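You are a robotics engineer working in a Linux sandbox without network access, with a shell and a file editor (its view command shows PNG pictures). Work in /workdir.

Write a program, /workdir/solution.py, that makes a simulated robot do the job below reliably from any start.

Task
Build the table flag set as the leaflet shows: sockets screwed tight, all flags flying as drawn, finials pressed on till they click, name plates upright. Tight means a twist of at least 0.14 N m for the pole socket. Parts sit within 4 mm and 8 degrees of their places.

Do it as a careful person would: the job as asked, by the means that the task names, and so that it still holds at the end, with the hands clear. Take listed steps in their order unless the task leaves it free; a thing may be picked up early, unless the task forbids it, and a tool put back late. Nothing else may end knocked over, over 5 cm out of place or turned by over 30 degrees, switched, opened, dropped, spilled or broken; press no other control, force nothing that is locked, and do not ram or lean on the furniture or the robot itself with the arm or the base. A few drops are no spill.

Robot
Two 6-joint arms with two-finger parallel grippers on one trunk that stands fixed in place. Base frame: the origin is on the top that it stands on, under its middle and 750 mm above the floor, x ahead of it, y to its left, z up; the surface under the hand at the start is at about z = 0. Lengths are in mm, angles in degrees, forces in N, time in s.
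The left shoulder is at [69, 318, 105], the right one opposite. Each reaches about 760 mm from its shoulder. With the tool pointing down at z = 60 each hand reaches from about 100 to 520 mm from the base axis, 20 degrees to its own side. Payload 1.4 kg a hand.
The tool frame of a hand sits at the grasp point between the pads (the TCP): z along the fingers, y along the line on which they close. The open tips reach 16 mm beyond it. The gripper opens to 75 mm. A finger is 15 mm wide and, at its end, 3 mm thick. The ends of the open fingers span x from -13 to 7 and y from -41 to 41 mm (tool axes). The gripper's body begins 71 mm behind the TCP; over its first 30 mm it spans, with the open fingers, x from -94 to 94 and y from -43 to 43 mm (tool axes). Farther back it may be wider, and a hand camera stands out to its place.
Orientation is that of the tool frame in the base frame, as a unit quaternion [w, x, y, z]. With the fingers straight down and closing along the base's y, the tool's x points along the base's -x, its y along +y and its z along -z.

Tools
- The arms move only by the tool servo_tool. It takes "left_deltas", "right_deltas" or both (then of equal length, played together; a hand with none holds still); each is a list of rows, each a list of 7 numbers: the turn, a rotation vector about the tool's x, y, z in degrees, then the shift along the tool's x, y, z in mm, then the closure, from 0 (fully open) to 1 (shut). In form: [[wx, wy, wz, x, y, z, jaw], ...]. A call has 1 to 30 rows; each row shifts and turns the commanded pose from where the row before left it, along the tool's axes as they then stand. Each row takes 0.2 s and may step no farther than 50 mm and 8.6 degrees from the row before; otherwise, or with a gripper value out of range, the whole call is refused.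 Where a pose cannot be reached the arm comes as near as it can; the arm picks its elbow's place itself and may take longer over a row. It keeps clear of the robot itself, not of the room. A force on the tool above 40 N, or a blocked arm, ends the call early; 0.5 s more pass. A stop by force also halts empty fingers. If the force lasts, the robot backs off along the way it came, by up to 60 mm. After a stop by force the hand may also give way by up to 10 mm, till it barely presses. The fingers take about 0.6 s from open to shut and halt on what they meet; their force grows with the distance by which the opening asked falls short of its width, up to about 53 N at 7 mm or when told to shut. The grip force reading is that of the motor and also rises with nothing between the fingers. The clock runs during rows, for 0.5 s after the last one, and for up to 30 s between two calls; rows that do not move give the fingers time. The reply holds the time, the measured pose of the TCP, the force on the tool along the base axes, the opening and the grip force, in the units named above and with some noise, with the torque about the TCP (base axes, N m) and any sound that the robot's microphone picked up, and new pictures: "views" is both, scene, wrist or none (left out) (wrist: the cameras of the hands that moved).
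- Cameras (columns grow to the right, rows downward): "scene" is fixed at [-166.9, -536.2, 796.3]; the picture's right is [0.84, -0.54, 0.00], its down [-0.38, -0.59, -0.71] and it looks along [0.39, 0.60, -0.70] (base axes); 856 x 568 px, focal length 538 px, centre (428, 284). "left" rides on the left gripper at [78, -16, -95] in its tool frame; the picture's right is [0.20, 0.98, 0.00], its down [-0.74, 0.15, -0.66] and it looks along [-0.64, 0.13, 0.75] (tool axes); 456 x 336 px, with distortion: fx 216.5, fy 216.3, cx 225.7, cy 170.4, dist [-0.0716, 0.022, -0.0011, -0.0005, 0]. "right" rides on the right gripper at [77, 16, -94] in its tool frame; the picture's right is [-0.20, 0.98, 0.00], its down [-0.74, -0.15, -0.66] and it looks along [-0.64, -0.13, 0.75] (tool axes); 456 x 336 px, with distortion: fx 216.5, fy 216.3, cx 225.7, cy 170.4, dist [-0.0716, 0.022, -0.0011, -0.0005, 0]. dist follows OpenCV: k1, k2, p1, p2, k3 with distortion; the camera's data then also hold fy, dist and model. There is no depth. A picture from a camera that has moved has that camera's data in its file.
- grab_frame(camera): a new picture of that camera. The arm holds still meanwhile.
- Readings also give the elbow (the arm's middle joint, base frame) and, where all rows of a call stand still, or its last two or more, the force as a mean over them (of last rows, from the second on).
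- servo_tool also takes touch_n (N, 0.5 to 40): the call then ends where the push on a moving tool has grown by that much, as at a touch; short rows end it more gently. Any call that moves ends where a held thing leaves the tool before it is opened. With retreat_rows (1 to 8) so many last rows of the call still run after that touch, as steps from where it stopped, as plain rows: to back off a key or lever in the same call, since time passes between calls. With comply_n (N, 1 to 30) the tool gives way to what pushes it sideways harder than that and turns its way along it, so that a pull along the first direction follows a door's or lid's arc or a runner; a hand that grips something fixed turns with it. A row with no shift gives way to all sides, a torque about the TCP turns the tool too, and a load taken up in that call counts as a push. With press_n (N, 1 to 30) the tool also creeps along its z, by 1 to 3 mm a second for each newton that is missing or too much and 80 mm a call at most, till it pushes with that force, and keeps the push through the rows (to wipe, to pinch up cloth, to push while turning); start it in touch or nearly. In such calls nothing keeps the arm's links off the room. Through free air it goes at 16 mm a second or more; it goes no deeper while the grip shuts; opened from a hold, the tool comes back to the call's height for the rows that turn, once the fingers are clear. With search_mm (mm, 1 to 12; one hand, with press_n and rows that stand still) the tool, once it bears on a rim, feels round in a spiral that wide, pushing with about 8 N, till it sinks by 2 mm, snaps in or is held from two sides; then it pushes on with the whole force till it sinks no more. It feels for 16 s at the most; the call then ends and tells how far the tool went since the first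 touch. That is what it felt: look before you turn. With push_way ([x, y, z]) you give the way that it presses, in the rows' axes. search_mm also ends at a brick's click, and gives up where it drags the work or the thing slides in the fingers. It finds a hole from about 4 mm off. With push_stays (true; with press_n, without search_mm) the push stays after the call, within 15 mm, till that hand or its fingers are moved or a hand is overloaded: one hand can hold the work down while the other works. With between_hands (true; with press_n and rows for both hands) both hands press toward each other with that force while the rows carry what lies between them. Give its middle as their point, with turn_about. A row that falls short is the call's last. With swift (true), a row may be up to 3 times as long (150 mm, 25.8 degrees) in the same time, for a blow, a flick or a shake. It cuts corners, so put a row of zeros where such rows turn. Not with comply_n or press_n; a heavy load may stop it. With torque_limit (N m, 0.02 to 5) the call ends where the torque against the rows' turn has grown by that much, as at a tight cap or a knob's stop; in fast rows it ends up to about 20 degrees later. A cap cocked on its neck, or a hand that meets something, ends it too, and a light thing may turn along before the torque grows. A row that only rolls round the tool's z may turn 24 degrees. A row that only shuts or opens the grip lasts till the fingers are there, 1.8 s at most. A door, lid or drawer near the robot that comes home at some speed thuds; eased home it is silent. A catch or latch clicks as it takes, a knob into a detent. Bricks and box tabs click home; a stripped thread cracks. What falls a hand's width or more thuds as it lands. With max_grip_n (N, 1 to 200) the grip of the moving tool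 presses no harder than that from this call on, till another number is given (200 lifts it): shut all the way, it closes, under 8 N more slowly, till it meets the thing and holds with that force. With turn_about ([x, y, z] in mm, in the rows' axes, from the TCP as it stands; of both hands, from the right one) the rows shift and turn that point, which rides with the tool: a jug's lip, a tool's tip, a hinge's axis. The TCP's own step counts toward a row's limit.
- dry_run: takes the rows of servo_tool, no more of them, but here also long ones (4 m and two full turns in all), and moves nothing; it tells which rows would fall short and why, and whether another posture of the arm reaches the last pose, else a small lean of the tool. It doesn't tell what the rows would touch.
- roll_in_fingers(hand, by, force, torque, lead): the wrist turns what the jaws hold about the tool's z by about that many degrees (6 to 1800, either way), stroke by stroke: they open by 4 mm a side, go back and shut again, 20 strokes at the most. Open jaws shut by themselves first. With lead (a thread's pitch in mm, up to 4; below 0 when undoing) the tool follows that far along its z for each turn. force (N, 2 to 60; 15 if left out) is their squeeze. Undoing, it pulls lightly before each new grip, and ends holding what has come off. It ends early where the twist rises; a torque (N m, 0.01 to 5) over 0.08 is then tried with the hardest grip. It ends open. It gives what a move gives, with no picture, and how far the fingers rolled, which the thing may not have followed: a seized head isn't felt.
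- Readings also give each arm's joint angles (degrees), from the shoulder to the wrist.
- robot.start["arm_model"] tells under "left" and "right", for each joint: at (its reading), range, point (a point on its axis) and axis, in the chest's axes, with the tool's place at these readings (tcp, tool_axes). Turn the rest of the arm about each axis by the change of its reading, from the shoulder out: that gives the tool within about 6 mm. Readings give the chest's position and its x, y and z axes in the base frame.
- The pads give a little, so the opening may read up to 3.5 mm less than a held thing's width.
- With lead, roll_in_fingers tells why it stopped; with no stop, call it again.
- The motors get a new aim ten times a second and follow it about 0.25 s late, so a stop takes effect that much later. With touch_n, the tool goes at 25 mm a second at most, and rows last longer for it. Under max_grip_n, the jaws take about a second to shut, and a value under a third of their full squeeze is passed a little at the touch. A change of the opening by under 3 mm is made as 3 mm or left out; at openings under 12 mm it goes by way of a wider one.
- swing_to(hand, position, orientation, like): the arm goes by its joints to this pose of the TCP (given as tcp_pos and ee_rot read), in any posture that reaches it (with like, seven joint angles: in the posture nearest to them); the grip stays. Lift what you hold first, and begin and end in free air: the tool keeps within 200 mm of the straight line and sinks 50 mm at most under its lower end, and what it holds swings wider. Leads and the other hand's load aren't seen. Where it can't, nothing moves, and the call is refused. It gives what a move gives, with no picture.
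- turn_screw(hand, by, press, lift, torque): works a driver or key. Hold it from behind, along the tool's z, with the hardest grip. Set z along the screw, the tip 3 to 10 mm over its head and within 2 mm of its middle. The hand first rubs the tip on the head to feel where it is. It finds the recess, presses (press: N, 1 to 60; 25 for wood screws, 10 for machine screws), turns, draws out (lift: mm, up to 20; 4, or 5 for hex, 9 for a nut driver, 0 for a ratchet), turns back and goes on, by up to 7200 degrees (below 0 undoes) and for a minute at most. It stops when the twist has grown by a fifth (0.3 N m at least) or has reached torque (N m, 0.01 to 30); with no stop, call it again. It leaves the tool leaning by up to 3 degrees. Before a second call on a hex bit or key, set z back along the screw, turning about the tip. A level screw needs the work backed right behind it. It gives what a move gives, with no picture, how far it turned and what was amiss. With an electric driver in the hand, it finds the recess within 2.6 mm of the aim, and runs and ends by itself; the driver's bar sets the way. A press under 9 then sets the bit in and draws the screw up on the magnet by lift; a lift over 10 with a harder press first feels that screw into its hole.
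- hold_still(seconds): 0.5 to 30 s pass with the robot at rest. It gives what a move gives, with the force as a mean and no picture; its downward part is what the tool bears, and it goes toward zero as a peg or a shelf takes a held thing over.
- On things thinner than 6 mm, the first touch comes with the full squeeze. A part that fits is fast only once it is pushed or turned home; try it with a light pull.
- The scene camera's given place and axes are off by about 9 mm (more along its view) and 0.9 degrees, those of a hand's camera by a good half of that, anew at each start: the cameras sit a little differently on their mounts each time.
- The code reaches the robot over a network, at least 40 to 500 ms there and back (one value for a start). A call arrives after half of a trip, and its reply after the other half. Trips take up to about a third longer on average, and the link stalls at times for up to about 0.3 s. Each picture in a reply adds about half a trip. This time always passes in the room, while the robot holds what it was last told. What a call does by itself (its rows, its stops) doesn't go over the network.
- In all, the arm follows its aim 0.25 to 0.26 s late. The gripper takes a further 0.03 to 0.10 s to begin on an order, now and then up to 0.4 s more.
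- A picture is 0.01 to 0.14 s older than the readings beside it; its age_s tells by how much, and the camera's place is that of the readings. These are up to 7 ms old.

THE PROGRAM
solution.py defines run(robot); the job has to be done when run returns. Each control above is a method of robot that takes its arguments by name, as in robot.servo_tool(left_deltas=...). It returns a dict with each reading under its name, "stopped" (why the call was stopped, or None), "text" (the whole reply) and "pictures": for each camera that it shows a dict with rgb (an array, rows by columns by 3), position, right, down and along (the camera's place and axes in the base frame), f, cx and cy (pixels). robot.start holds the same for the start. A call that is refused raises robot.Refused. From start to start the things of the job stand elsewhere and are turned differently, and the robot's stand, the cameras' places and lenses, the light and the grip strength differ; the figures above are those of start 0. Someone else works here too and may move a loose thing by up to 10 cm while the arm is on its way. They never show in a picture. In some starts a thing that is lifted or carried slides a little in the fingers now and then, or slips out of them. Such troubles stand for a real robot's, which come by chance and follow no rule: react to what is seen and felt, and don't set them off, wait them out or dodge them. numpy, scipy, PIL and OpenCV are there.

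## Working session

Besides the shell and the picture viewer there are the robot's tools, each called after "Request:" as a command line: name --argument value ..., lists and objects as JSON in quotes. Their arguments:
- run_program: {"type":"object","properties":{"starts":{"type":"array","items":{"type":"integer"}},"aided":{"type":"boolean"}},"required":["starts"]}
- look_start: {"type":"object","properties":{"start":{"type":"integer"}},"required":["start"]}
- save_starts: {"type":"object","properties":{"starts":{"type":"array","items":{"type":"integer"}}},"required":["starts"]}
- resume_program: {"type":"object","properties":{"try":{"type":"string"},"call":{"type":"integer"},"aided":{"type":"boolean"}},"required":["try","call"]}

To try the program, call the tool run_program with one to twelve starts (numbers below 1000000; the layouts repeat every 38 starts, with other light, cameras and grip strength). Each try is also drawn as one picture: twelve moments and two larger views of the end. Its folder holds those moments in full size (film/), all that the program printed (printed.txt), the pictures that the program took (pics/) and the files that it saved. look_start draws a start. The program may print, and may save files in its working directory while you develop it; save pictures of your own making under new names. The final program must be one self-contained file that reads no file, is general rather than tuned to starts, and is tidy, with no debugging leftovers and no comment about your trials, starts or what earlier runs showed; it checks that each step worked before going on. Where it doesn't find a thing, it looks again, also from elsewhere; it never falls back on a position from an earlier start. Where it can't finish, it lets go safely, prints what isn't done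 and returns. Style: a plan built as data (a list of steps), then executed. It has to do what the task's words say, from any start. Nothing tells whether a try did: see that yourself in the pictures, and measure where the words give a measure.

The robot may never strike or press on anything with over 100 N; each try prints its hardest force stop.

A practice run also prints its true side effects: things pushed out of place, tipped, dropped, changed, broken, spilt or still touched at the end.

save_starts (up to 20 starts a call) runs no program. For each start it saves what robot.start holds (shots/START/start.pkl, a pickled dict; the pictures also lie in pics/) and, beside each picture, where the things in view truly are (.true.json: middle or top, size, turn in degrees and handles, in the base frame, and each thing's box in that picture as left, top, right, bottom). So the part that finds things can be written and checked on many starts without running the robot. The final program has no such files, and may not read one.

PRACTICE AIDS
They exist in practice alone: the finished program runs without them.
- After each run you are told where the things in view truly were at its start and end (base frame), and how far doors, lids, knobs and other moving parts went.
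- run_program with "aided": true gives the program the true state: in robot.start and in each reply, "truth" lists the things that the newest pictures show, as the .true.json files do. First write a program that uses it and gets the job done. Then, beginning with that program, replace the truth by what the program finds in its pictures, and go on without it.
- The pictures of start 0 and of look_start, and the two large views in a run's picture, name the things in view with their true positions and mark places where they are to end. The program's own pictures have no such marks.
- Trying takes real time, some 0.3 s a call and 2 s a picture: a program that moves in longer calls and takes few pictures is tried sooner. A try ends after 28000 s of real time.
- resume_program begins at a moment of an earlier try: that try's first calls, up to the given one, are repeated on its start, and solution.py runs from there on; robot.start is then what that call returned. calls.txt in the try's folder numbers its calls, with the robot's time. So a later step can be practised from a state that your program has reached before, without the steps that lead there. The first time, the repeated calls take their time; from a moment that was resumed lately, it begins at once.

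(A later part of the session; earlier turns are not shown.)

```bash
cd /workdir && cat seg.sh tt.py vv.py t31.py off.py cl.py | head -150; ./seg.sh 036_start47 62 70 2>/dev/null | cut -c1-190
```

```text
#!/bin/bash
# seg.sh run ck [lines] : the log from a checkpoint on
f=/workdir/runs/$1/out.txt; [ -f $f ] || f=/workdir/runs/$1/printed.txt
awk -v c="$2" '$1=="==" && $3==c {on=1} on' $f | grep -v "line up" | cut -c1-${4:-150} | head -${3:-30} | sed 's/^ *//; s/  */ /g'
import pickle,glob
def truth_at(run,call):
    T=pickle.load(open(f'/workdir/runs/{run}/views/{call:04d}.pkl','rb'))['truth'] or []
    if not isinstance(T,list): T=sum([v if isinstance(v,list) else v['things'] for v in T.values()],[])
    return T
def vcalls(run): return sorted(int(f[-8:-4]) for f in glob.glob(f'/workdir/runs/{run}/views/*.pkl'))
def track(run,name,lo,hi,near=None):
    last=None
    for c in vcalls(run):
        if lo<=c<=hi:
            s=sorted({(*map(int,t['centre']),int(t['yaw']),int(t['tilt'])) for t in truth_at(run,c) if name in t['name'] and 'yaw' in t and (near is None or abs(t['centre'][0]-near[0])+abs(t['centre'][1]-near[1])<near[2])})
            if s and s!=last: print(c,*s,end='; '); last=s
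    print()
# vv.py run kind half cols [calls...] : crops round the held thing (or the one of that kind nearest the picture's middle), with the believed outline
import sys,glob
from lg import *
from mont import mont
KINDS={k.name:k for k in [*[k for k in globals().values() if isinstance(k,Kind)],UNSEEN.kind,BASE,POLE_BOARD,FLAG_BOARD,SOCKET,FINIAL,POLE,TRAY,LEAFLET,*FLAGS,*PLATES]}
def vload(run,call):
    d=pickle.load(open(f'/workdir/runs/{run}/views/{call:04d}.pkl','rb')); v=unpack(d); v.things=[Thing(KINDS[n],p) for n,p,h in d['things']]; v.held=next((t for t,x in zip(v.things,d['things']) if x[2]),None); return v
def calls(run): return sorted(int(f[-8:-4]) for f in glob.glob(f'/workdir/runs/{run}/views/*.pkl'))
def shot(v,p,half,n=250,things=(),label=''):
    l=carry(inverse(v.camera),[p])[0]; c=to_pixels(l); h=half*FOCAL/max(l[2],60); s=n/(2*h); M=np.array([[-s,0,(c[0]+h)*s],[0,-s,(c[1]+h)*s]])
    im=cv2.warpAffine(np.clip(v.rgb*v.gains*1.15,0,255).astype(np.uint8)[...,::-1],M,(n,n),flags=cv2.INTER_CUBIC)
    for t in things:
        for u in trace(t.kind.solids,t.pose,v,()).pixels@M[:,:2].T+M[:,2]: cv2.circle(im,(int(u[0]*8),int(u[1]*8)),5,(0,255,0),-1,cv2.LINE_AA,3)
    cv2.putText(im,label,(3,12),0,.45,(255,255,0),1); return im
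if __name__=='__main__':
    run,kind,half,cols=sys.argv[1],sys.argv[2],float(sys.argv[3]),int(sys.argv[4]); cs=[int(c) for c in sys.argv[5:]] or calls(run); ims=[]
    if len(cs)==2 and cs[1]<0: cs=[c for c in calls(run) if cs[0]<=c<=-cs[1]]
    for c in cs:
        v=vload(run,c); ts=[t for t in v.things if kind in t.kind.name]
        t=v.held if v.held in ts else min(ts,key=lambda t:length(v.pixels([t.middle()])[0]-CENTRE)+length(t.middle()-v.camera[:3,3]))
        ims.append(shot(v,t.middle(),half,1000//cols,[t],f'{c}{"H" if t is v.held else ""}'))
    cv2.imwrite('/workdir/v/a.png',mont(ims,cols))
from vv import *
import sys
run=sys.argv[1]; cs=[c for c in calls(run) if int(sys.argv[2])<=c<=int(sys.argv[3])]
n=int(sys.argv[4]) if len(sys.argv)>4 else 8
cs=cs[::max(1,len(cs)//n)][:n]; ims=[]
for c in cs:
    v=vload(run,c); im=np.ascontiguousarray(v.rgb[...,::-1])
    for t in v.things:
        if t.kind in(BASE,POLE,SOCKET,FINIAL,*FLAGS,*PLATES):
            for u in trace(t.kind.solids,t.pose,v,()).pixels[::2]: cv2.circle(im,(int(u[0]),int(u[1])),0,(0,255,0),-1)
    im=cv2.resize(im[::-1,::-1],None,fx=.62,fy=.62,interpolation=cv2.INTER_AREA); cv2.putText(im,f'{c} {v.side}',(3,12),0,.45,(255,255,0),1); ims.append(im)
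cv2.imwrite('v/a.png',mont(ims,4))
# off.load(run, ck) -> the cell as checkpointed, without a robot
import S,pickle,time
from S import *
np.set_printoptions(precision=1,suppress=True,linewidth=170)
def _named():
    out={}
    for k,v in vars(S).items():
        if isinstance(v,type) and v.__module__=='S' or isinstance(v,(Kind,Thing,Grips)): out[k]=v
        elif isinstance(v,(tuple,list)) and v and isinstance(v[0],(Kind,Thing,Grips)): out.update({f'{k}{i}':x for i,x in enumerate(v)})
    return out
def load(run,ck):
    named=_named(); named['robot']=None
    class U(pickle.Unpickler):
        def persistent_load(s,k): return named[k]
    with open(f'/workdir/runs/{run}/ck_{ck:04d}.pkl','rb') as f:
        pickle.load(f); cell,state=U(f).load()
    cell.busy=None
    return cell
import pickle,sys,numpy as np
def load(run):
    L=[c for c in pickle.load(open(f'/workdir/runs/{run}/log.pkl','rb'))['calls'] if c[0]!='dry_run']
    return L
def show(run,ns,first=0):
    L=load(run)
    for n in ns:
        name,k,r=L[n-1-first]; h='left' if 'left_deltas' in k or k.get('hand')=='left' else 'right'
        rows=k.get(h+'_deltas',[])
        print(run,n,name[:5],h,len(rows),'jaw',round(rows[-1][6],2) if rows else '',{a:b for a,b in k.items() if 'deltas' not in a and a not in('hand','like','position','orientation')},'t',r['clock'],'z',r[h+'_tcp_pos'][2],'w',r[h+'_gripper_width'],'g',r[h+'_grasp_force'],'F',r[h+'_wrist_force'],r['stopped'] or '',r.get('heard') or '')
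if __name__=='__main__': show(sys.argv[1],[int(a) for a in sys.argv[2:]])
== ck 62 clock 156 cpu 12 next 0 find the parts
## find the parts 0
== ck 62 clock 156 cpu 36 next 0 screw the China socket tight
## screw the China socket tight 0
socket scores 0.78 0.93 (known 0.54 0.65), 8.5 mm from where it was, lean 102
socket scores 0.79 0.91 (known 0.55 0.58), 8.2 mm from where it was, lean 102
move: left cost 8.9 w 17.3 grasp at [-11.31 0. 31.42] tilt 60 goal [385.87 -26.68 21.6 ] lean 0
confirmed 0.94 0.97 [0.09 0.09 0.22 0.12 1.02 0.21]
pole board seen 0.91 0.95 [0.56 1.22 0.24] [ 0.08 -0.15 -0.14]
pick miss [-0.32 0.63 -2.35 0.19 0.36 0.24]
in hand: width 16.8 support 0.97 n 142 [-1.23 0.07 -0.01 0.25 -0.56 -0.01] [0.28 0.14 0.09 0.3 0.64 0.98]
pole board seen 0.89 0.94 [0.36 1.54 0.69] [ 0.01 -0.19 -0.26]
move: left cost 1.5 w 17.3 grasp at [-7.97 -0.06 31.7 ] tilt 60 goal [385.87 -26.68 21.6 ] lean 0
in hand: width 16.8 support 0.97 n 142 [ 0.14 0. -0.07 0.03 0.66 0.1 ] [0.28 0.13 0.1 0.29 0.62 0.97]
base seen 0.18 0.65 [-0.3 -0.17 1.03] [-0.49 -0.06 -0.21]
in hand: width 16.8 support 0.97 n 143 [-0.02 0.03 -0.03 -0.31 0.04 0.07] [0.28 0.13 0.1 0.3 0.63 0.97]
side view 0.78 n 213 [-0.14 -2.29 -0.34] way [-0.63 -0.66 0.41]
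in hand: width 16.8 support 0.89 n 278 [ 0.01 -0.02 0.04 0.1 -0.24 0.07] [0.23 0.13 0.08 0.28 0.36 0.95]
base seen 0.39 0.67 [ 1.87 0.23 -0.26] [ 0.69 0.35 -0.74]
peck [0. 0.] above [ 0.83 -1.25 1.74] reached [ 1.6 -1.12 -9.61] [ 1.6 -1.12 -9.61] [-0.2 1.2 5. ]
pushed to [ 1.29 -1.84 24.06]
stroke right 25 11.999999999999972
base seen 0.55 0.70 [-1.49 1.73 -0.85] [-0.2 -0.51 0.74]
TROUBLE at call 100 []
screw the China socket tight: the socket doesn't screw onto its stud
== ck 102 clock 308 cpu 45 next 0 screw the office socket tight
## screw the office socket tight 0
socket scores 0.77 0.91 (known 0.77 0.91), 0.7 mm from where it was, lean 102
move: right cost 9.5 w 17.3 grasp at [-9.99 2.68 37.08] tilt 60 goal [284.49 -52.08 21.16] lean 0
confirmed 0.65 0.90 [ 0.04 -0.32 0.01 -0.07 0.13 0.08]
pole board seen 0.71 0.90 [-0.98 8.46 0.61] [-0.07 -0.05 -0.06]
pick miss [ 0.02 -1. 2.29 0.05 0.17 -0.03]
in hand: width 17.4 support 0.86 n 164 [ 0.6 0.12 1.69 0.13 0.81 -0.39] [0.19 0.14 0.39 0.39 0.25 0.88]
pole board seen 0.70 0.85 [1.28 7.96 0.84] [-0.02 -0.05 -0.17]
move: right cost 3.0 w 17.3 grasp at [-11.67 3.22 34.52] tilt 59 goal [284.49 -52.08 21.16] lean 0
in hand: width 17.4 support 0.94 n 164 [ 0.52 0.19 1.52 -0.94 3.26 0.35] [0.17 0.13 0.36 0.33 0.24 0.87]
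base seen 0.68 0.83 [ 0.11 -2.78 2.02] [-0.2 0.32 0.13]
in hand: width 17.4 support 0.93 n 164 [ 0.1 0.02 0.28 0.13 -0.08 -0.18] [0.15 0.13 0.37 0.35 0.23 0.88]
base seen 0.69 0.83 [-0.03 0.09 -0.58] [-0.08 0.28 0.12]
peck [0. 0.] above [1.03 0.73 3.09] reached [ 0.89 -1.83 0.42] [ 0.72 -1.8 -3.97] [ 0. -0.2 3.8]
pushed to [ 0.37 -0.9 29.96]
stroke right 27 0.0
base seen 0.66 0.84 [ 0.89 -0.07 -0.19] [ 0.09 -0.41 -0.03]
turned 195 stop False w 17.1 [-0.06, 0.0, 0.09] [ 0.46 0.53 -1.35]
turned 195 stop False w 16.5 [-0.22, 0.02, 0.11] [-0.21 1.53 -0.35]
turned 195 stop False w 16.5 [-0.2, -0.07, 0.06] [ 0.23 1.32 -0.93]
base seen 0.64 0.86 [-0.4 0.93 0.2 ] [ 0.02 -0.02 0.03]
turned 195 stop False w 16.5 [-0.13, 0.13, 0.1] [ 0.06 1.75 -0.73]
turned 195 stop False w 16.5 [-0.08, 0.05, 0.02] [ 0.24 1.61 -2. ]
turned 195 stop False w 17.1 [-0.04, 0.09, 0.13] [ 0.15 1.79 -1.27]
base seen 0.64 0.83 [-0.11 0.22 -0.03] [-0. -0.02 0.08]
turned 195 stop False w 17.7 [-0.17, 0.04, 0.11] [-0.33 3.22 -1.46]
turned 117 stop True w 16.5 [0.13, -0.04, -0.04] [-0.22 1.55 -1.86]
turned 34 stop True w 15.9 [0.1, -0.06, 0.01] [-0.69 -2.77 -1.51]
base seen 0.63 0.83 [-0.08 -0.21 0.07] [-0.02 -0.06 -0.07]
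turned 0 stop True w 16.8 [0.09, -0.08, 0.0] [ 0.7 -1.48 -1.47]
== ck 187 clock 610 cpu 51 next 0 screw the Germany socket tight
## screw the Germany socket tight 0
socket scores 0.87 0.94 (known 0.87 0.94), 0.7 mm from where it was, lean 102
move: left cost 22.0 w 17.3 grasp at [-12.27 0. 27.42] tilt 98 goal [ 305.58 -160. 22.27] lean 111
confirmed 0.89 0.96 [ 0. 0.06 0.55 1.91 0.34 -0. ]
pick miss [ 0.25 0.01 -0.6 0. -0.13 0.45]
in hand: width 16.5 support 0.97 n 187 [-0.59 -0.13 0.05 -0.28 1.76 -0.32] [0.2 0.15 0.15 0.28 0.19 0.84]
move: left cost 18.3 w 17.3 grasp at [-10.72 0.11 27.62] tilt 99 goal [ 305.58 -160. 22.27] lean 111
in hand: width 16.5 support 0.96 n 187 [-0.05 0. -0.04 -0.07 0.03 -0.01] [0.2 0.15 0.16 0.27 0.19 0.84]
set down miss [0.37 0.86 0.33 0.21 0.29 0.1 ]
socket scores 0.83 0.93 (known 0.83 0.93), 2.9 mm from where it was, lean 102
move: right cost 13.7 w 17.3 grasp at [-9.99 2.68 37.08] tilt 60 goal [183.48 -81.65 22.58] lean 0
confirmed 0.54 0.92 [-0.17 -0.32 -0.46 -1.2 0.26 -0.42]
pick miss [-0.44 -1.48 1.46 -0.17 0.07 -0.15]
```

```bash
cd /workdir && python cl.py 036_start47 97 98 99 100 326 327 328 341 354| cut -c1-200; python cl.py 036_start46 117 118 119 120| cut -c1-200; python cl.py 036_start55 126 127 128 | cut -c1-200; python cl.py 036_start52 418 419 420 | cut -c1-200; ./seg.sh 036_start47 295 24; ./seg.sh 036_start46 89 40 | tail -22 | head -12;  python t31.py 036_start47 88 102 4
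```

```text
036_start47 97 servo right 1 jaw 0.59 {'views': 'wrist'} t 297.7 z 92.2 w 30.4 g 0.1 F [0.7, 0.0, 1.4]  
036_start47 98 servo right 6 jaw 0.59 {} t 300.2 z 58.7 w 30.4 g 0.1 F [4.8, 3.6, 0.3]  
036_start47 99 servo right 5 jaw 0.59 {} t 302.1 z 57.8 w 30.4 g 0.0 F [-1.7, -1.0, 0.0]  
036_start47 100 servo right 2 jaw 1.0 {'max_grip_n': 20} t 303.7 z 58.3 w 26.4 g 16.9 F [-2.5, -2.0, 0.2]  
036_start47 326 servo right 24 jaw 0.59 {} t 1066.3 z 57.2 w 31.6 g 0.0 F [-4.4, -5.3, -0.8]  
036_start47 327 servo right 5 jaw 0.59 {} t 1068.3 z 54.7 w 31.6 g 0.1 F [1.4, 0.6, 0.9]  
036_start47 328 servo right 2 jaw 1.0 {'max_grip_n': 20} t 1070.0 z 54.9 w 26.4 g 16.9 F [3.0, 2.0, 0.4]  
036_start47 341 servo right 2 jaw 1.0 {'max_grip_n': 20} t 1107.6 z 54.1 w 26.7 g 16.2 F [-0.1, 0.5, 0.0]  
036_start47 354 servo right 2 jaw 1.0 {'max_grip_n': 20} t 1146.9 z 55.4 w 26.4 g 16.0 F [4.5, 5.3, 2.8]  
036_start46 117 servo right 1 jaw 0.59 {'views': 'wrist'} t 332.6 z 88.9 w 30.8 g 0.0 F [-4.7, -3.3, -1.8]  
036_start46 118 servo right 6 jaw 0.59 {} t 334.6 z 57.1 w 30.8 g 0.0 F [5.0, 2.0, 1.4]  
036_start46 119 servo right 5 jaw 0.59 {} t 336.3 z 56.7 w 30.8 g 0.1 F [3.6, 2.4, 0.9]  
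036_start46 120 servo right 2 jaw 1.0 {'max_grip_n': 20} t 337.6 z 56.8 w 26.5 g 17.0 F [2.7, 1.9, 0.0]  
036_start55 126 servo left 22 jaw 0.59 {} t 377.6 z 60.6 w 31.2 g 0.1 F [-1.3, 1.1, -0.6]  
036_start55 127 servo left 5 jaw 0.59 {} t 379.4 z 56.9 w 31.2 g 0.1 F [2.8, -2.2, 0.5]  
036_start55 128 servo left 2 jaw 1.0 {'max_grip_n': 20} t 381.2 z 56.7 w 26.5 g 15.8 F [1.4, 0.1, 0.1]  
036_start52 418 servo left 5 jaw 0.59 {} t 1158.1 z 82.8 w 30.9 g 0.1 F [1.9, 1.9, 18.3]  
036_start52 419 servo left 5 jaw 0.59 {} t 1159.7 z 82.8 w 31.1 g 0.0 F [-0.1, 2.6, 13.5]  
036_start52 420 servo left 2 jaw 1.0 {'max_grip_n': 20} t 1162.1 z 83.1 w 0.0 g 25.2 F [1.0, 1.2, 14.1]  
== ck 295 clock 948 cpu 57 next 0 screw the China socket tight
## screw the China socket tight 1
socket scores 0.58 0.87 (known 0.58 0.87), 5.8 mm from where it was, lean 0
base seen 0.55 0.95 [ 3.89 -0.18 1.02] [-0.53 0.04 0.16]
in seat? socket 4.103733100450718 [1.01 0.2 3.91]
in seat? socket 4.103733100450718 [1.01 0.2 3.91]
stroke right 25 11.999999999999972
base seen 0.41 0.78 [-0.4 1.08 -0.24] [ 0.48 0.04 -0. ]
turned 180 stop False w 16.5 [0.08, -0.14, 0.11] [ 0.14 3.83 -2.35]
turned 180 stop False w 16.5 [0.08, -0.09, 0.09] [-0.36 4.08 -1.31]
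turned 180 stop False w 16.5 [-0.08, 0.04, 0.08] [-0.43 4.25 -2.88]
base seen 0.32 0.76 [-0.25 0.06 0.18] [-0.05 0.07 -0.05]
turned 180 stop False w 16.5 [0.17, -0.23, 0.11] [ 0.06 3.34 -4.33]
TROUBLE at call 328 []
screw the China socket tight: the socket doesn't screw onto its stud
== ck 330 clock 1074 cpu 58 next 0 screw the China socket tight
## screw the China socket tight 2
socket scores 0.54 0.80 (known 0.54 0.80), 2.8 mm from where it was, lean 0
base seen 0.50 0.87 [ 0.52 -1.38 0.62] [ 0.14 -0.04 0.1 ]
in seat? socket 1.2375506132236147 [0.27 0.66 1.18]
in seat? socket 1.2375506132236147 [0.27 0.66 1.18]
stroke right 25 11.999999999999972
base seen 0.38 0.73 [-0.33 1.47 -0.93] [-0.14 0.06 0.02]
TROUBLE at call 341 []
TROUBLE at call 120 []
screw the China socket tight: the socket doesn't screw onto its stud
== ck 122 clock 341 cpu 60 next 0 screw the office socket tight
## screw the office socket tight 0
socket scores 0.71 0.88 (known 0.71 0.88), 1.8 mm from where it was, lean 103
move: left cost 18.0 w 38 grasp at [-9.5 -1.86 19. ] tilt 90 goal [310.64 85.53 14.13] lean 90
confirmed 0.65 0.89 [-0.32 0.19 -0.17 -1.61 -0.82 -0.5 ]
pick miss [-2.16 0.93 0.97 0.02 0.14 0.04]
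in hand: width 38.0 support 0.83 n 128 [ 0.03 0.27 0.29 -0.32 -0.27 0.08] [0.17 0.13 0.47 0.41 1.93 0.26]
move: left cost 12.5 w 38 grasp at [-10.12 -3.75 19.31] tilt 90 goal [305.11 64.89 14.13] lean 90
in hand: width 38.0 support 0.90 n 136 [-0.96 -0.2 -1.3 0.19 0.32 -0.11] [0.19 0.1 0.36 0.38 1.83 0.27]
set down miss [-2.11 2.83 -0.2 0.43 0.29 -0.06]
```

```bash
cd /workdir && ./seg.sh 036_start53 908 52 170 | grep -v -E "scores|confirmed|board seen|pick miss"; python - <<'E'
from tt import *
track('036_start53','name plate',900,1140)
E
```

```text
== ck 908 clock 2496 cpu 151 next 0 stand the China plate in its slot
## stand the China plate in its slot 0
move: right cost 4.1 w 3.8 grasp at [-18.91 0. 31.73] tilt 20 goal [294.98 134.65 22.57] lean 8
in hand: width 3.1 support 0.90 n 30 [ 0.34 0.18 -0.14 0.08 -0.49 -0.25] [0.9 0.23 0.85 0.34 1.7 0.48]
move: right cost 3.3 w 3.8 grasp at [-20.46 -0.19 29.5 ] tilt 19 goal [294.98 134.65 22.57] lean 8
in hand: width 3.1 support 0.74 n 30 [ 0.74 -0.03 0.82 -0.55 0.92 -0.17] [0.82 0.26 0.84 0.35 1.68 0.52]
base seen 0.44 0.92 [ 0.53 -0.84 0.69] [-0.11 -0.01 -0.04]
in hand: width 3.1 support 0.59 n 30 [-0. 0.07 -0.13 -0.08 0.4 0.14] [0.82 0.26 0.83 0.4 1.71 0.55]
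side view 0.78 n 109 [-1.12 1.2 0.26] way [-0.62 0.54 0.56]
in hand: width 3.1 support 0.68 n 80 [ 0.08 0.02 -0.07 -0.01 -0.29 0.12] [0.4 0.17 0.37 0.34 0.5 0.36]
base seen 0.27 0.66 [-0.18 0.99 0.03] [ 0.45 -0.15 0.22]
peck [0. 0.] above [-0.27 -0.28 2.36] reached [ 0.41 -0.09 -4.93] [ 0.41 -0.09 -4.93] [0.9 0.5 0.9]
pushed to [ -1.4 0.03 27.4 -2.55 12.27 -179.16]
TROUBLE at call 936 []
stand the China plate in its slot: the China plate doesn't go down into its slot
in hand: width 3.1 support 0.77 n 30 [ 0.38 0.05 0.24 0.13 0.17 -0.19] [0.79 0.24 0.81 0.34 1.64 0.48]
== ck 938 clock 2566 cpu 154 next 0 stand the China plate in its slot
## stand the China plate in its slot 1
move: right cost 3.6 w 3.8 grasp at [-21.76 -0.37 28.54] tilt 20 goal [295.39 134.89 23.25] lean 8
in hand: width 3.1 support 0.78 n 30 [-0. -0.03 -0.18 0.06 -1. 0.3 ] [0.79 0.25 0.81 0.35 1.65 0.52]
base seen 0.44 0.91 [ 0.21 1.24 -0.61] [-0.16 -0.33 0.16]
in hand: width 3.1 support 0.72 n 30 [-0.09 -0.04 0.17 -0.16 0.88 -0.23] [0.79 0.25 0.82 0.36 1.71 0.52]
side view 0.68 n 114 [ 0.24 0.43 -1.64] way [-0.8 0.25 0.55]
in hand: width 3.1 support 0.64 n 80 [-0.07 -0.13 -0.23 -0.1 -0.41 -0.28] [0.34 0.22 0.38 0.32 0.52 0.47]
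base seen 0.28 0.68 [-0.98 -1.49 0.39] [-0.22 0.5 -0.35]
peck [0. 0.] above [ 1.16 -0.75 -0.4 ] reached [-0.32 0.71 -5.85] [-0.32 0.71 -5.85] [4. 6.2 2.4]
pushed to [ -1.79 2.05 27.79 -3.25 12.62 -179.25]
TROUBLE at call 954 []
stand the China plate in its slot: the China plate doesn't go down into its slot
in hand: width 3.1 support 0.78 n 30 [ 0.21 0.1 0.16 0.48 0.56 -0.04] [0.78 0.24 0.81 0.34 1.65 0.48]
== ck 956 clock 2604 cpu 157 next 0 stand the China plate in its slot
## stand the China plate in its slot 2
move: right cost 3.6 w 3.8 grasp at [-21.81 -0.27 28.62] tilt 20 goal [294.57 134.54 23.07] lean 8
in hand: width 3.1 support 0.73 n 29 [ 0.2 -0.05 0.01 -0. -1.11 0.37] [0.81 0.29 0.82 0.39 1.74 0.63]
base seen 0.44 0.90 [ 0.98 1.55 -0.77] [ 0.2 -0.5 0.41]
in hand: width 3.1 support 0.74 n 30 [-0.21 0.14 -0.11 0.29 1.11 0.13] [0.78 0.26 0.83 0.36 1.61 0.55]
side view 0.65 n 122 [ 1.29 -1.19 -1.8 ] way [-0.69 0.5 0.53]
in hand: width 3.1 support 0.70 n 81 [-0.01 -0.05 -0.49 -0.14 -0.57 -0.1 ] [0.38 0.17 0.37 0.32 0.44 0.36]
base seen 0.28 0.68 [-0.89 -0.7 0.15] [ 0.04 0.2 -0.03]
peck [0. 0.] above [-0.57 -0.54 -0.5 ] reached [-1.56 -0.17 -5.79] [-1.56 -0.17 -5.79] [3.6 5. 2.3]
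pushed to [ -1.3 0.72 28.48 -2.44 12.22 -179.25]
TROUBLE at call 972 []
stand the China plate in its slot: the China plate doesn't go down into its slot
in hand: width 3.1 support 0.74 n 30 [ 0.2 -0.04 0.31 -0.41 0.91 -0.08] [0.78 0.25 0.81 0.36 1.64 0.52]
== ck 974 clock 2645 cpu 161 next 0 stand the China plate in its slot
## stand the China plate in its slot 3
move: right cost 3.4 w 3.8 grasp at [-22.02 -0.28 28.87] tilt 21 goal [294.78 135.47 22.43] lean 8
911 (348, -334, 25, 0, 0) (348, -299, 25, 0, 0); 921 (347, -333, 57, 0, 1) (348, -299, 25, 0, 0); 924 (288, 145, 66, 91, 10) (348, -299, 25, 0, 0); 926 (288, 145, 51, 92, 10) (348, -299, 25, 0, 0); 928 (288, 145, 50, 92, 10) (348, -299, 25, 0, 0); 938 (288, 140, 60, 91, 7) (348, -299, 25, 0, 0); 940 (289, 144, 65, 92, 10) (348, -299, 25, 0, 0); 942 (290, 145, 57, 92, 11) (348, -299, 25, 0, 0); 944 (290, 145, 57, 92, 10) (348, -299, 25, 0, 0); 956 (288, 142, 60, 91, 7) (348, -299, 25, 0, 0); 958 (288, 143, 65, 92, 10) (348, -299, 25, 0, 0); 960 (289, 146, 57, 92, 11) (348, -299, 25, 0, 0); 962 (288, 144, 56, 92, 10) (348, -299, 25, 0, 0); 974 (287, 141, 56, 91, 8) (348, -299, 25, 0, 0); 976 (288, 145, 64, 92, 10) (348, -299, 25, 0, 0); 978 (290, 147, 56, 92, 11) (348, -299, 25, 0, 0); 980 (290, 147, 55, 92, 11) (348, -299, 25, 0, 0); 994 (292, 142, 39, 90, 0) (348, -299, 25, 0, 0); 1012 (292, 142, 39, 90, 0) (348, -299, 55, 0, 1); 1015 (291, -60, 71, 91, 11) (292, 142, 39, 90, 0); 1017 (291, -59, 55, 91, 10) (292, 142, 39, 90, 0); 1034 (292, 142, 39, 90, 0) (293, -60, 64, 90, 6); 1036 (292, -57, 67, 91, 11) (292, 142, 39, 90, 0); 1038 (292, 142, 39, 90, 0) (293, -58, 56, 91, 11); 1056 (292, 142, 39, 90, 0) (293, -60, 62, 90, 6); 1058 (292, 142, 39, 90, 0) (293, -59, 69, 91, 11); 1060 (292, 142, 39, 90, 0) (294, -59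, 56, 91, 11); 1071 (292, 142, 39, 90, 0) (293, -55, 62, 91, 7); 1073 (292, 142, 39, 90, 0) (293, -58, 67, 91, 11); 1075 (292, 142, 39, 90, 0) (293, -57, 55, 91, 11); 1090 (292, 142, 39, 90, 0) (294, -59, 64, 90, 7); 1092 (292, 142, 39, 90, 0) (295, -58, 69, 91, 11); 1094 (292, 142, 39, 90, 0) (293, -56, 57, 91, 11); 1107 (291, -59, 56, 91, 10) (292, 142, 39, 90, 0); 1122 (292, 142, 39, 90, 0) (294, -60, 63, 91, 6); 1124 (292, 142, 39, 90, 0) (294, -58, 69, 92, 11); 1126 (292, 142, 39, 90, 0) (293, -57, 56, 92, 13); 1137 (292, 142, 39, 90, 0) (294, -57, 63, 91, 7); 1139 (292, 142, 39, 90, 0) (296, -54, 74, 91, 7); 
```

```bash
cd /workdir && grep -h -E "pushed to|peck" runs/036_start{46,48,51,52}/out.txt | grep -E -A1 "peck" | grep -B1 -E "pushed to \[ *[-0-9.]+ +[-0-9.]+ +[-0-9.]+ +[-0-9.]+" | sed 's/^ *//; s/  */ /g' | grep -v "^--"; python vv.py 036_start53 plate 60 4 919 -955
```

```text
peck [0. 0.] above [0.5 0.12 2.32] reached [ 0.11 0.34 -5.82] [ 0.11 0.34 -5.82] [0. 0.4 1.7]
pushed to [-1.3 0.29 19.82 2.55 -0.35 -0.23]
peck [0. 0.] above [-0.2 0.55 0.24] reached [ 0.17 -0.98 -6.27] [ 0.17 -0.98 -6.27] [-0.8 -1.1 1.1]
pushed to [ 0.31 -1.93 25.75 2.02 -11.57 179.61]
peck [0. 0.] above [-0.45 -0.6 4.35] reached [ 0.73 0.7 -7.44] [ 0.73 0.7 -7.44] [0.9 0. 0.7]
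pushed to [ 0.33 0.16 20.43 -0.57 11.72 -179.4 ]
peck [0. 0.] above [ 0.19 -0.47 3.37] reached [ 0.24 -0.04 -6.65] [ 0.24 -0.04 -6.65] [-0.8 -0.7 1.6]
pushed to [-0.81 0.19 20. 5.06 -0.45 0.07]
peck [0. 0.] above [ 0.8 -0.88 2.59] reached [ 0.28 0.38 -6.16] [ 0.28 0.38 -6.16] [-1.4 -1.1 -0.2]
pushed to [ 0.22 1.13 18.99 5.35 -0.47 -0.32]
peck [0. 0.] above [ 0.16 -0.35 2.67] reached [ 2.33 -1. -8.25] [ 2.33 -1. -8.25] [-0.5 -0.2 1.3]
pushed to [ 2.27 -4.12 20.95 -0.79 8.25 -179.58]
peck [0. 0.] above [-1.04 0.2 3.88] reached [-0.66 -1.72 -5.41] [-0.66 -1.72 -5.41] [ 1.1 -0.4 2.2]
pushed to [ 1.89 -2.06 22.23 -0.93 14.24 -179.13]
peck [ 0.25 -1. ] above [ 0.18 -0.84 2.26] reached [-0.77 -0.94 -7.06] [-0.77 -0.94 -7.06] [0.2 1. 1.3]
pushed to [ 1.31 -1.7 30.44 -2.45 6.47 -178.77]
peck [ 1.5 -1.5] above [ 1. -0.88 -0.82] reached [ 0.58 -1.87 -7.94] [ 0.58 -1.87 -7.94] [1.9 2. 0.3]
pushed to [ 0.79 -2.54 28.68 -2.89 6.76 -179.06]
peck [0. 0.] above [-0.08 0.27 2.88] reached [-0.41 -1.13 -6.74] [-0.41 -1.13 -6.74] [0.6 0.8 2. ]
pushed to [ 1.28 -1.99 21.31 0.12 7.42 -179.17]
peck [0. 0.] above [-0.29 -0.59 3.17] reached [-1.49 0.63 -9.28] [-1.49 0.63 -9.28] [1. 0.4 1.6]
pushed to [-3.04 0.23 20.54 2.74 -0.39 -0.12]
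```

```bash
cd /workdir && ./seg.sh 036_start49 527 60 170 | grep -v -E "scores|confirmed|board seen|pick miss" | sed -n 3,44p; python - <<'E'
from tt import *
track('036_start49','set base',0,1012)
track('036_start49','flag pole',540,600,(230,-200,200))
E
```

```text
move: left cost 0.0 w 7.7 grasp at [ 2.73 0. 62.09] tilt 50 goal [ 178.82 -118.93 35.87] lean 0
in hand: width 7.0 support 0.78 n 108 [ 0.48 -0.08 -1.05 -0.86 -1.33 0.05] [0.14 0.12 0.12 0.1 0.12 0.97]
move: left cost 0.0 w 7.7 grasp at [ 2.06 -0.02 59.23] tilt 51 goal [ 178.82 -118.93 35.87] lean 0
in hand: width 7.0 support 0.76 n 108 [ 0.36 -0.18 0.03 -0.12 -0.27 -0.2 ] [0.15 0.13 0.16 0.1 0.12 0.97]
base seen 0.28 0.89 [-0.37 -0.15 0.31] [ 0. 0.06 -0.2 ]
in hand: width 7.0 support 0.77 n 108 [-0.05 0. -0.27 0.02 0.03 0.02] [0.15 0.14 0.11 0.1 0.12 0.97]
base seen 0.18 0.91 [ 0.35 -0.21 0. ] [-0. 0. 0.02]
peck [0. 0.] above [-0.05 0. 2.17] reached [ 0.05 0.36 -3.94] [-0.54 -0.03 -4.68] [4.1 0.1 4.5]
peck [1.25 0. ] above [ 0.73 -0.13 2.49] reached [ 3.2 1.17 -2.77] [ 3.93 1.7 -2.75] [ 3.3 -1.1 3.6]
in hand: width 7.0 support 0.79 n 109 [-0.06 0.03 -0.02 0.01 -0.16 -0.02] [0.14 0.13 0.12 0.1 0.12 0.97]
side view 0.56 n 116 [-1.89 -1.33 -1.85] way [-0.78 -0.46 0.43]
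side view 0.67 n 103 [-0.02 -6.27 -0.85] way [ 0.02 -1. -0.02]
in hand: width 7.0 support 0.80 n 171 [ 0.02 0.14 -0.1 0.04 -0.15 0.11] [0.13 0.11 0.12 0.08 0.1 0.97]
base seen 0.08 0.56 [ 0.97 0.38 -1.06] [-0.1 0.26 0. ]
peck [0. 0.] above [0.24 0.08 2.97] reached [ 0.23 0.34 -3.94] [ 0.12 -0.5 -15.25] [-0.9 0.5 1. ]
lower 8.747197045798721 [0. 0. 0. 0. 0. 0.] [-0.9 0.5 1. ] 47.7 7.0
TROUBLE at call 571 []
stand the Germany pole in its socket: the pole sticks on its way down
the pole has slid in the fingers (0.54)
in hand: width 7.0 support 0.76 n 105 [-2.74 0.81 -8.88 0.21 -0.75 0.43] [0.17 0.14 0.15 0.11 0.17 0.96]
== ck 573 clock 1710 cpu 114 next 0 stand the Germany pole in its socket
## stand the Germany pole in its socket 1
move: left cost 0.0 w 7.7 grasp at [ 4.77 -0.97 68.33] tilt 53 goal [ 179.63 -118.96 35.11] lean 0
in hand: width 7.0 support 0.75 n 106 [0.08 0.03 0.26 0.1 0.14 0.03] [0.15 0.12 0.14 0.11 0.16 0.96]
base seen 0.23 0.88 [-0.19 -0.06 0.92] [ 0.11 -0.27 0.14]
in hand: width 7.0 support 0.76 n 105 [-0.1 0.03 0.19 0.04 0.09 0.12] [0.15 0.12 0.14 0.11 0.16 0.96]
base seen 0.30 0.90 [-1.07 -0.32 0.18] [ 0. -0.01 -0.11]
peck [0. 0.] above [-0.03 -0.2 2.4 ] reached [ 1.16 -0.47 -11.8 ] [ 1.16 -0.47 -11.8 ] [-0.2 0.2 1.8]
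lower 12.202961909923076 [0. 0. 0. 0. 0. 0.] [-0.2 0.2 1.8] 47.7 7.0
lower -4.633603455489052 [ -0.86 -0.39 -16.89 -0.81 0.11 -0.04] [-0.6 -0.3 1.2] 47.6 7.0
base seen 0.56 0.91 [ 0.18 0.79 -0.41] [ 0. -0.07 0.14]
base seen 0.08 0.70 [ 1.47 -0.55 0.62] [-0.04 0.28 0.1 ]
seat support 0.89
in seat? pole -1.3817257687865663 [ 0.49 -0.51 -1.45]
== ck 586 clock 1739 cpu 116 next 0 fly the Germany flag
## fly the Germany flag 0
move: right cost 11.2 w 14.6 grasp at [-4.38 13.47 34.93] tilt 70 goal [ 178.56 -118.51 118.81] lean 0
the German flag has slid in the fingers (0.23)
in hand: width 13.4 support 0.77 n 156 [ 0.51 -0.1 -6.38 0.57 0.25 -1.14] [0.53 0.12 0.09 0.17 0.42 0.27]
move: right cost 2.6 w 14.6 grasp at [-5.64 16.78 35.57] tilt 69 goal [ 178.56 -118.51 118.81] lean 0
flag yaw -70.0 14.6 22
in hand: width 13.4 support 0.86 n 174 [-0.73 -0.04 -0.01 0.12 0.69 -0.03] [0.43 0.13 0.07 0.13 0.34 0.25]
7 (259, -106, 17, 175, 0); 129 (259, -105, 17, 175, 0); 374 (259, -104, 17, 175, 0); 903 (253, -171, 45, 175, 94); 911 (253, -168, 45, 175, 90); 913 (253, -174, 45, 175, 99); 915 (253, -168, 45, 175, 90); 919 (253, -171, 45, 175, 93); 939 (253, -168, 45, 175, 90); 941 (228, -170, 17, 148, 0); 946 (222, -200, 17, 160, 0); 954 (283, -267, 30, -161, 2); 957 (266, -341, 29, 168, 5); 975 (260, -304, 23, -180, 11); 981 (262, -293, 24, -176, 12); 990 (263, -291, 25, -175, 14); 995 (279, -301, 17, -170, 0); 1005 (278, -295, 27, -170, 17); 
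543 (287, -125, 115, 103, 0); 546 (183, -115, 154, 90, 2) (287, -125, 115, 103, 0); 548 (182, -114, 142, 90, 2) (287, -125, 115, 103, 0); 559 (182, -116, 142, 90, 2) (287, -125, 115, 103, 0); 573 (184, -113, 148, 90, 3) (287, -125, 115, 103, 0); 575 (186, -114, 162, 88, 2) (287, -125, 115, 103, 0); 577 (185, -113, 151, 89, 2) (287, -125, 115, 103, 0); 583 (182, -116, 115, 88, 0) (287, -125, 115, 103, 0); 
```

```bash
cd /workdir && ./seg.sh 036_start49 829 75 150 | grep -v -E "scores|confirmed|board seen|pick miss|side view" | sed -n 5,62p; python - <<'E'
from tt import *
track('036_start49','finial',845,905,(180,-115,80))
track('036_start49','flag pole',845,905,(180,-115,60))
E
python cl.py 036_start49 863 864 865 894 895 896 897 898 899 900| cut -c1-170
```

```text
move: right cost 2.2 w 15.2 grasp at [-13.17 -3.23 16.13] tilt 73 goal [ 175. -118.13 184.8 ] lean 0
in hand: width 15.9 support 0.54 n 92 [-0.56 0.06 -0.05 -0.04 0.97 -0.07] [0.83 0.2 0.2 0.6 0.6 0.97]
in hand: width 15.9 support 0.64 n 149 [-0.3 0.02 -0.03 0.14 0.34 0.15] [0.37 0.17 0.12 0.57 0.53 0.97]
top seen 0.69 n 214 [-1.75 1.64 -1.59] [0.28 0.2 0.08] from foot [-0.12 3.14 -6.98]
peck [0. 0.] above [ 0. -0.29 3.52] reached [ 0. 0.12 -6.25] [ 0. 0.12 -6.25] [3.1 1.7 5.4]
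press 9 [-2.04 1. -3.55] [0.6 0.4 7.8] 15.9 
press 15 [-2.19 0.64 -4.89] [ 0.5 -0.6 9.9] 15.9 
press 20 [-2.19 0.63 -5. ] [ 1.1 -0.6 9.2] 15.9 
press 24 [-2.19 0.63 -5.09] [0.9 0.1 9.7] 15.9 
press 27 [-2.19 0.63 -5.09] [ 0.9 0.5 10. ] 15.9 
press 30 [-2.19 0.63 -5.09] [0.2 0.4 9.9] 15.9 
press 33 [-2.19 0.63 -5.09] [ 0.6 -0.1 11.1] 15.9 
TROUBLE at call 864 []
press on the Germany finial: the finial doesn't click
in hand: width 15.9 support 0.54 n 97 [ 0.78 -0.3 -0.34 -0.45 2. -0.17] [0.78 0.18 0.2 0.57 0.59 0.98]
== ck 865 clock 2510 cpu 160 next 0 press on the Germany finial
## press on the Germany finial 1
move: right cost 3.2 w 15.2 grasp at [-13.16 -3.03 16.11] tilt 77 goal [ 175. -118.13 184.8 ] lean 0
in hand: width 15.9 support 0.52 n 93 [-0.88 0.26 0.2 0.62 -2.45 0.15] [0.85 0.21 0.25 0.64 0.6 0.97]
in hand: width 15.9 support 0.59 n 153 [ 2.38 -0.38 0.54 0.27 0.47 -0.14] [0.37 0.18 0.12 0.58 0.51 0.97]
top seen 0.67 n 232 [ 3.56 3.84 -0.01] [0.28 0.19 0.09] from foot [ 1.98 2.09 -8.11]
peck [0. 0.] above [-0.42 0.18 2.67] reached [-0.18 -3.08 -1.55] [-0.66 -2.39 -1.67] [ 1.9 -1.3 1.3]
in hand: width 15.9 support 0.53 n 90 [-0.14 -0.03 -0.02 0.6 -0.27 -0.02] [0.84 0.21 0.23 0.6 0.61 0.96]
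in hand: width 15.9 support 0.64 n 156 [-1.59 0.22 -0.31 0.2 0.61 0.14] [0.38 0.18 0.13 0.57 0.51 0.95]
top seen 0.70 n 231 [-4.3 -2.61 -1.49] [0.27 0.19 0.08] from foot [-2.71 -0.95 -7.77]
peck [0. 0.] above [-0.06 0.23 2.84] reached [-0.03 -0.36 -7.2 ] [-0.03 -0.36 -7.2 ] [-0.3 0.9 3.2]
press 9 [-2.19 0.64 -2.88] [-0.4 0.8 10.6] 15.9 
press 15 [-2.6 0.51 -4.6 ] [ 4.3 -2. 6. ] 15.9 
press 20 [-2.59 0.62 -4.46] [ 1.2 -1.2 8.8] 15.9 
press 24 [-2.59 0.62 -4.46] [1.4 0.4 8.5] 15.9 
press 27 [-2.59 0.62 -4.46] [ 0.6 -0.1 9.4] 15.9 
press 30 [-2.59 0.62 -4.46] [ 1.4 -0.5 9.1] 15.9 
press 33 [-2.59 0.62 -4.46] [2.2 0.1 7.9] 15.9 
TROUBLE at call 896 []
press on the Germany finial: the finial doesn't click
in hand: width 15.9 support 0.54 n 95 [ 0.61 -0.16 -0.31 -0.34 1.27 -0.12] [0.79 0.19 0.21 0.56 0.59 0.97]
in hand: width 15.9 support 0.73 n 89 [ 0.2 0.17 0.58 0.45 -6.28 0.13] [0.76 0.19 0.23 0.56 0.59 0.96]
set down miss [-0.25 -1.15 15.43 0.41 0.22 -0.71]
== ck 909 clock 2616 cpu 168 next 0 press on the Germany finial
## press on the Germany finial 2
the finial is not where it was
move: right cost 9.6 w 15.2 grasp at [-11.9 -3.19 9.31] tilt 75 goal [ 175. -118.13 184.8 ] lean 0
in hand: width 15.9 support 0.71 n 78 [ 0.95 -0.24 -0.77 -0.97 -5.19 -0.22] [0.73 0.2 0.24 0.59 0.74 0.97]
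move: right cost 2.1 w 15.2 grasp at [-13.92 -3.53 11.03] tilt 70 goal [ 175. -118.13 184.8 ] lean 0
TROUBLE at call 940 ['stopped in row 18 (right hand): the held thing left the tool; the commanded pose is now the measured one']
press on the Germany finial: the right arm was stopped: stopped in row 18 (right hand): the held thing left the tool; the commanded pose is now the me
TROUBLE at call 941 []
back off: the finial is not between the fingers
== ck 941 clock 2704 cpu 176 next 0 press on the Germany finial
## press on the Germany finial 3
the right arm was stopped: stopped in row 7 (right hand): the force on the tool passed its limit at 42 N (the readings are from after the stop); the c
the right arm was stopped: stopped in row 15 (right hand): the arm was blocked (hand on something outside); the commanded pose is now the measured one
the right arm was stopped: stopped in row 13 (right hand): the force on the tool passed its limit at 47 N (the readings are from after the stop); the 
849 (178, -117, 215, -138, 7); 851 (178, -117, 214, -138, 7); 865 (181, -151, 383, -153, 45); 870 (179, -116, 217, -138, 4); 872 (179, -116, 216, -138, 4); 879 (180, -114, 216, -138, 6); 881 (181, -114, 215, -138, 6); 897 (178, -146, 383, -151, 45); 
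846 (180, -115, 115, 90, 2); 865 (180, -116, 115, 90, 2); 879 (180, -115, 115, 90, 2); 897 (180, -116, 115, 88, 2); 
036_start49 863 servo right 22 jaw 1.0 {} t 2507.8 z 313.7 w 15.9 g 57.6 F [1.2, -0.8, -0.7]  
036_start49 864 servo right 10 jaw 1.0 {} t 2509.2 z 381.8 w 15.9 g 58.3 F [0.7, -1.4, 0.4]  
036_start49 865 servo right 1 jaw 1.0 {'views': 'wrist'} t 2510.2 z 380.4 w 15.9 g 58.0 F [0.9, -1.6, 1.5]  
036_start49 894 servo right 9 jaw 1.0 {} t 2579.1 z 204.9 w 15.9 g 58.5 F [2.2, 0.1, 7.9]  
036_start49 895 servo right 22 jaw 1.0 {} t 2584.3 z 316.9 w 15.9 g 57.7 F [2.7, 1.4, 2.4]  
036_start49 896 servo right 10 jaw 1.0 {} t 2585.7 z 381.2 w 15.9 g 57.4 F [0.0, -0.7, 1.4]  
036_start49 897 servo right 1 jaw 1.0 {'views': 'wrist'} t 2586.7 z 380.7 w 15.9 g 57.8 F [0.0, -0.5, 1.3]  
036_start49 898 servo right 30 jaw 1.0 {} t 2589.1 z 383.2 w 15.9 g 58.2 F [2.1, -2.4, -0.9]  
036_start49 899 servo right 24 jaw 1.0 {} t 2590.2 z 383.1 w 15.9 g 58.2 F [-1.2, 0.6, 2.5]  
036_start49 900 swing right 0 jaw  {} t 2591.2 z 383.2 w 15.9 g 58.2 F [0.7, -0.7, -0.9]  
```

```bash
cd /workdir && cat > t43.py <<'E'
from cl import *
import sys
run=sys.argv[1]; L=load(run)
for n in map(int,sys.argv[2:]):
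    name,k,r=L[n-1]; h='left' if 'left_deltas' in k or k.get('hand')=='left' else 'right'
    print(n,name[:5],h,len(k.get(h+'_deltas',[])),r[h+'_tcp_pos'],r[h+'_joint angles'],'F',r[h+'_wrist_force'],[l[:150] for l in r['text'].split('\n') if not l.startswith(('left','right','chest','clock','truth'))][:2])
E
python t43.py 036_start49 886 887 888 889 890 891 895 896 898 899 900 901 902 903 | cut -c1-330; cat path.py lag.py
```

```text
886 servo right 6 [163.7, -118.2, 209.2] [97.3, -63.2, 0.0, 144.0, 33.6, 144.7, 22.5] F [-0.3, 0.9, 3.2] []
887 servo right 2 [163.7, -118.2, 209.2] [97.3, -63.2, 0.0, 144.0, 33.6, 144.7, 22.5] F [-1.5, 0.6, 2.9] []
888 servo right 11 [161.3, -117.6, 206.4] [97.5, -63.3, 0.0, 144.2, 34.0, 143.9, 22.6] F [-0.4, 0.8, 10.6] []
889 servo right 10 [161.0, -117.5, 204.7] [97.4, -63.3, 0.0, 144.3, 34.3, 143.5, 22.6] F [4.3, -2.0, 6.0] []
890 servo right 10 [161.0, -117.3, 204.9] [97.3, -63.3, 0.0, 144.3, 34.3, 143.4, 22.6] F [1.2, -1.2, 8.8] []
891 servo right 9 [161.0, -117.3, 204.9] [97.3, -63.3, 0.0, 144.3, 34.3, 143.4, 22.6] F [1.4, 0.4, 8.5] []
895 servo right 22 [168.1, -126.1, 316.9] [107.0, -70.8, 0.0, 145.8, -4.3, 159.1, 3.7] F [2.7, 1.4, 2.4] []
896 servo right 10 [170.0, -153.3, 381.2] [119.7, -60.1, 0.0, 152.6, -88.1, 160.1, -52.2] F [0.0, -0.7, 1.4] []
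898 servo right 30 [167.0, -148.6, 383.2] [119.6, -59.0, 0.0, 152.6, -88.0, 159.1, -51.9] F [2.1, -2.4, -0.9] []
899 servo right 24 [160.8, -148.5, 383.1] [122.3, -61.6, 0.0, 154.3, -87.6, 157.7, -47.3] F [-1.2, 0.6, 2.5] []
900 swing right 0 [161.2, -149.0, 383.2] [122.2, -61.6, 0.0, 154.3, -87.8, 157.7, -47.8] F [0.7, -0.7, -0.9] []
901 servo right 30 [348.6, -131.6, 79.3] [32.4, 1.8, 0.0, 114.0, 40.0, 92.1, -8.9] F [-11.9, -0.3, 0.8] []
902 servo right 10 [296.4, -236.9, 50.8] [4.7, 21.4, 0.0, 103.0, 72.9, 74.5, -1.3] F [-7.5, 0.3, -1.3] []
903 servo right 1 [296.0, -237.2, 51.1] [4.6, 21.5, 0.0, 102.9, 73.1, 74.5, -1.3] F [-4.7, 0.7, -0.6] []
# path.py run ck viewcall lo hi : least gaps of the commanded path to the things as believed at a view
from off import *
import off,sys
from cl import load as calls_of
from vv import vload
def paths(run,lo,hi):
    cmd={}
    for n,(name,k,r) in enumerate(calls_of(run),1):
        for h,side in SIDES.items():
            if name=='swing_to' and k['hand']==h: cmd[h]=pose(Rotation.from_quat(np.roll(k['orientation'],-1)).as_matrix(),k['position'])
            elif h+'_deltas' in k and h in cmd:
                T=[]
                for row in k[h+'_deltas']: cmd[h]=cmd[h]@twist(np.r_[row[3:6],row[:3]]); T.append(cmd[h])
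                if lo<=n<=hi: yield n,h,np.array(T),r
if __name__=='__main__':
    run=sys.argv[1]; ck,vc,lo,hi=map(int,sys.argv[2:6]); cell=off.load(run,ck); things=[Thing(next(k for k in vars(S).values() if isinstance(k,Kind) and k.name==t.kind.name) if 'flag' not in t.kind.name and 'plate' not in t.kind.name else t.kind,t.pose) for t in vload(run,vc).things]
    for n,h,T,r in paths(run,lo,hi):
        arm=cell.arms[h=='right']; q=arm.build.true_joints(solve_joints(arm.stated_root,T),0); tools=arm.frames(q)[:,6]
        balls=np.concatenate([moved_balls(tools,gripper_balls(arm.side,r[h+'_gripper_width'])),arm.body(q)],1); out=[]
        for t in things:
            d=(t.distance(balls[...,:3].reshape(-1,3)).reshape(balls.shape[:2])-balls[...,3]).min(1)
            if d.min()<20: out.append(f'{t.kind.name}{t.pose[:2,3].round()} {d.round().astype(int).tolist()}')
        print(n,h,*out)
from S import *
from cl import load
import sys
np.set_printoptions(precision=1,suppress=True,linewidth=170)
def lags(run):
    L=load(run); cmd={}; out=[]
    for n,(name,k,r) in enumerate(L,1):
        for h,side in SIDES.items():
            root=shift(60,300*side); a=r.get(h+'_joint angles')
            if a is None: continue
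            m=-side; read=np.array([m*a[0],a[1],a[3],a[4],m*(a[5]-90),m*a[6]])
            if name=='swing_to' and k['hand']==h:
                q=k['orientation']; cmd[h]=pose(Rotation.from_quat(np.roll(q,-1)).as_matrix(),k['position'])
            elif h+'_deltas' in k and h in cmd:
                for row in k[h+'_deltas']: cmd[h]=cmd[h]@twist(np.r_[row[3:6],row[:3]])
                if r['stopped']: del cmd[h]; continue
                aim=solve_joints(root,cmd[h],np.eye(4)) if False else None
                out.append((n,h,cmd[h].copy(),read,r))
    return out
if __name__=='__main__':
    for n,h,c,read,r in lags(sys.argv[1]):
        if int(sys.argv[2])<=n<=int(sys.argv[3]):
            root=shift(60,300*SIDES[h]); print(n,h[0],read,offset(links(root,read)[6],c),[l for l in r['text'].split('\n') if not l.startswith(('left','right','chest','clock'))])
```

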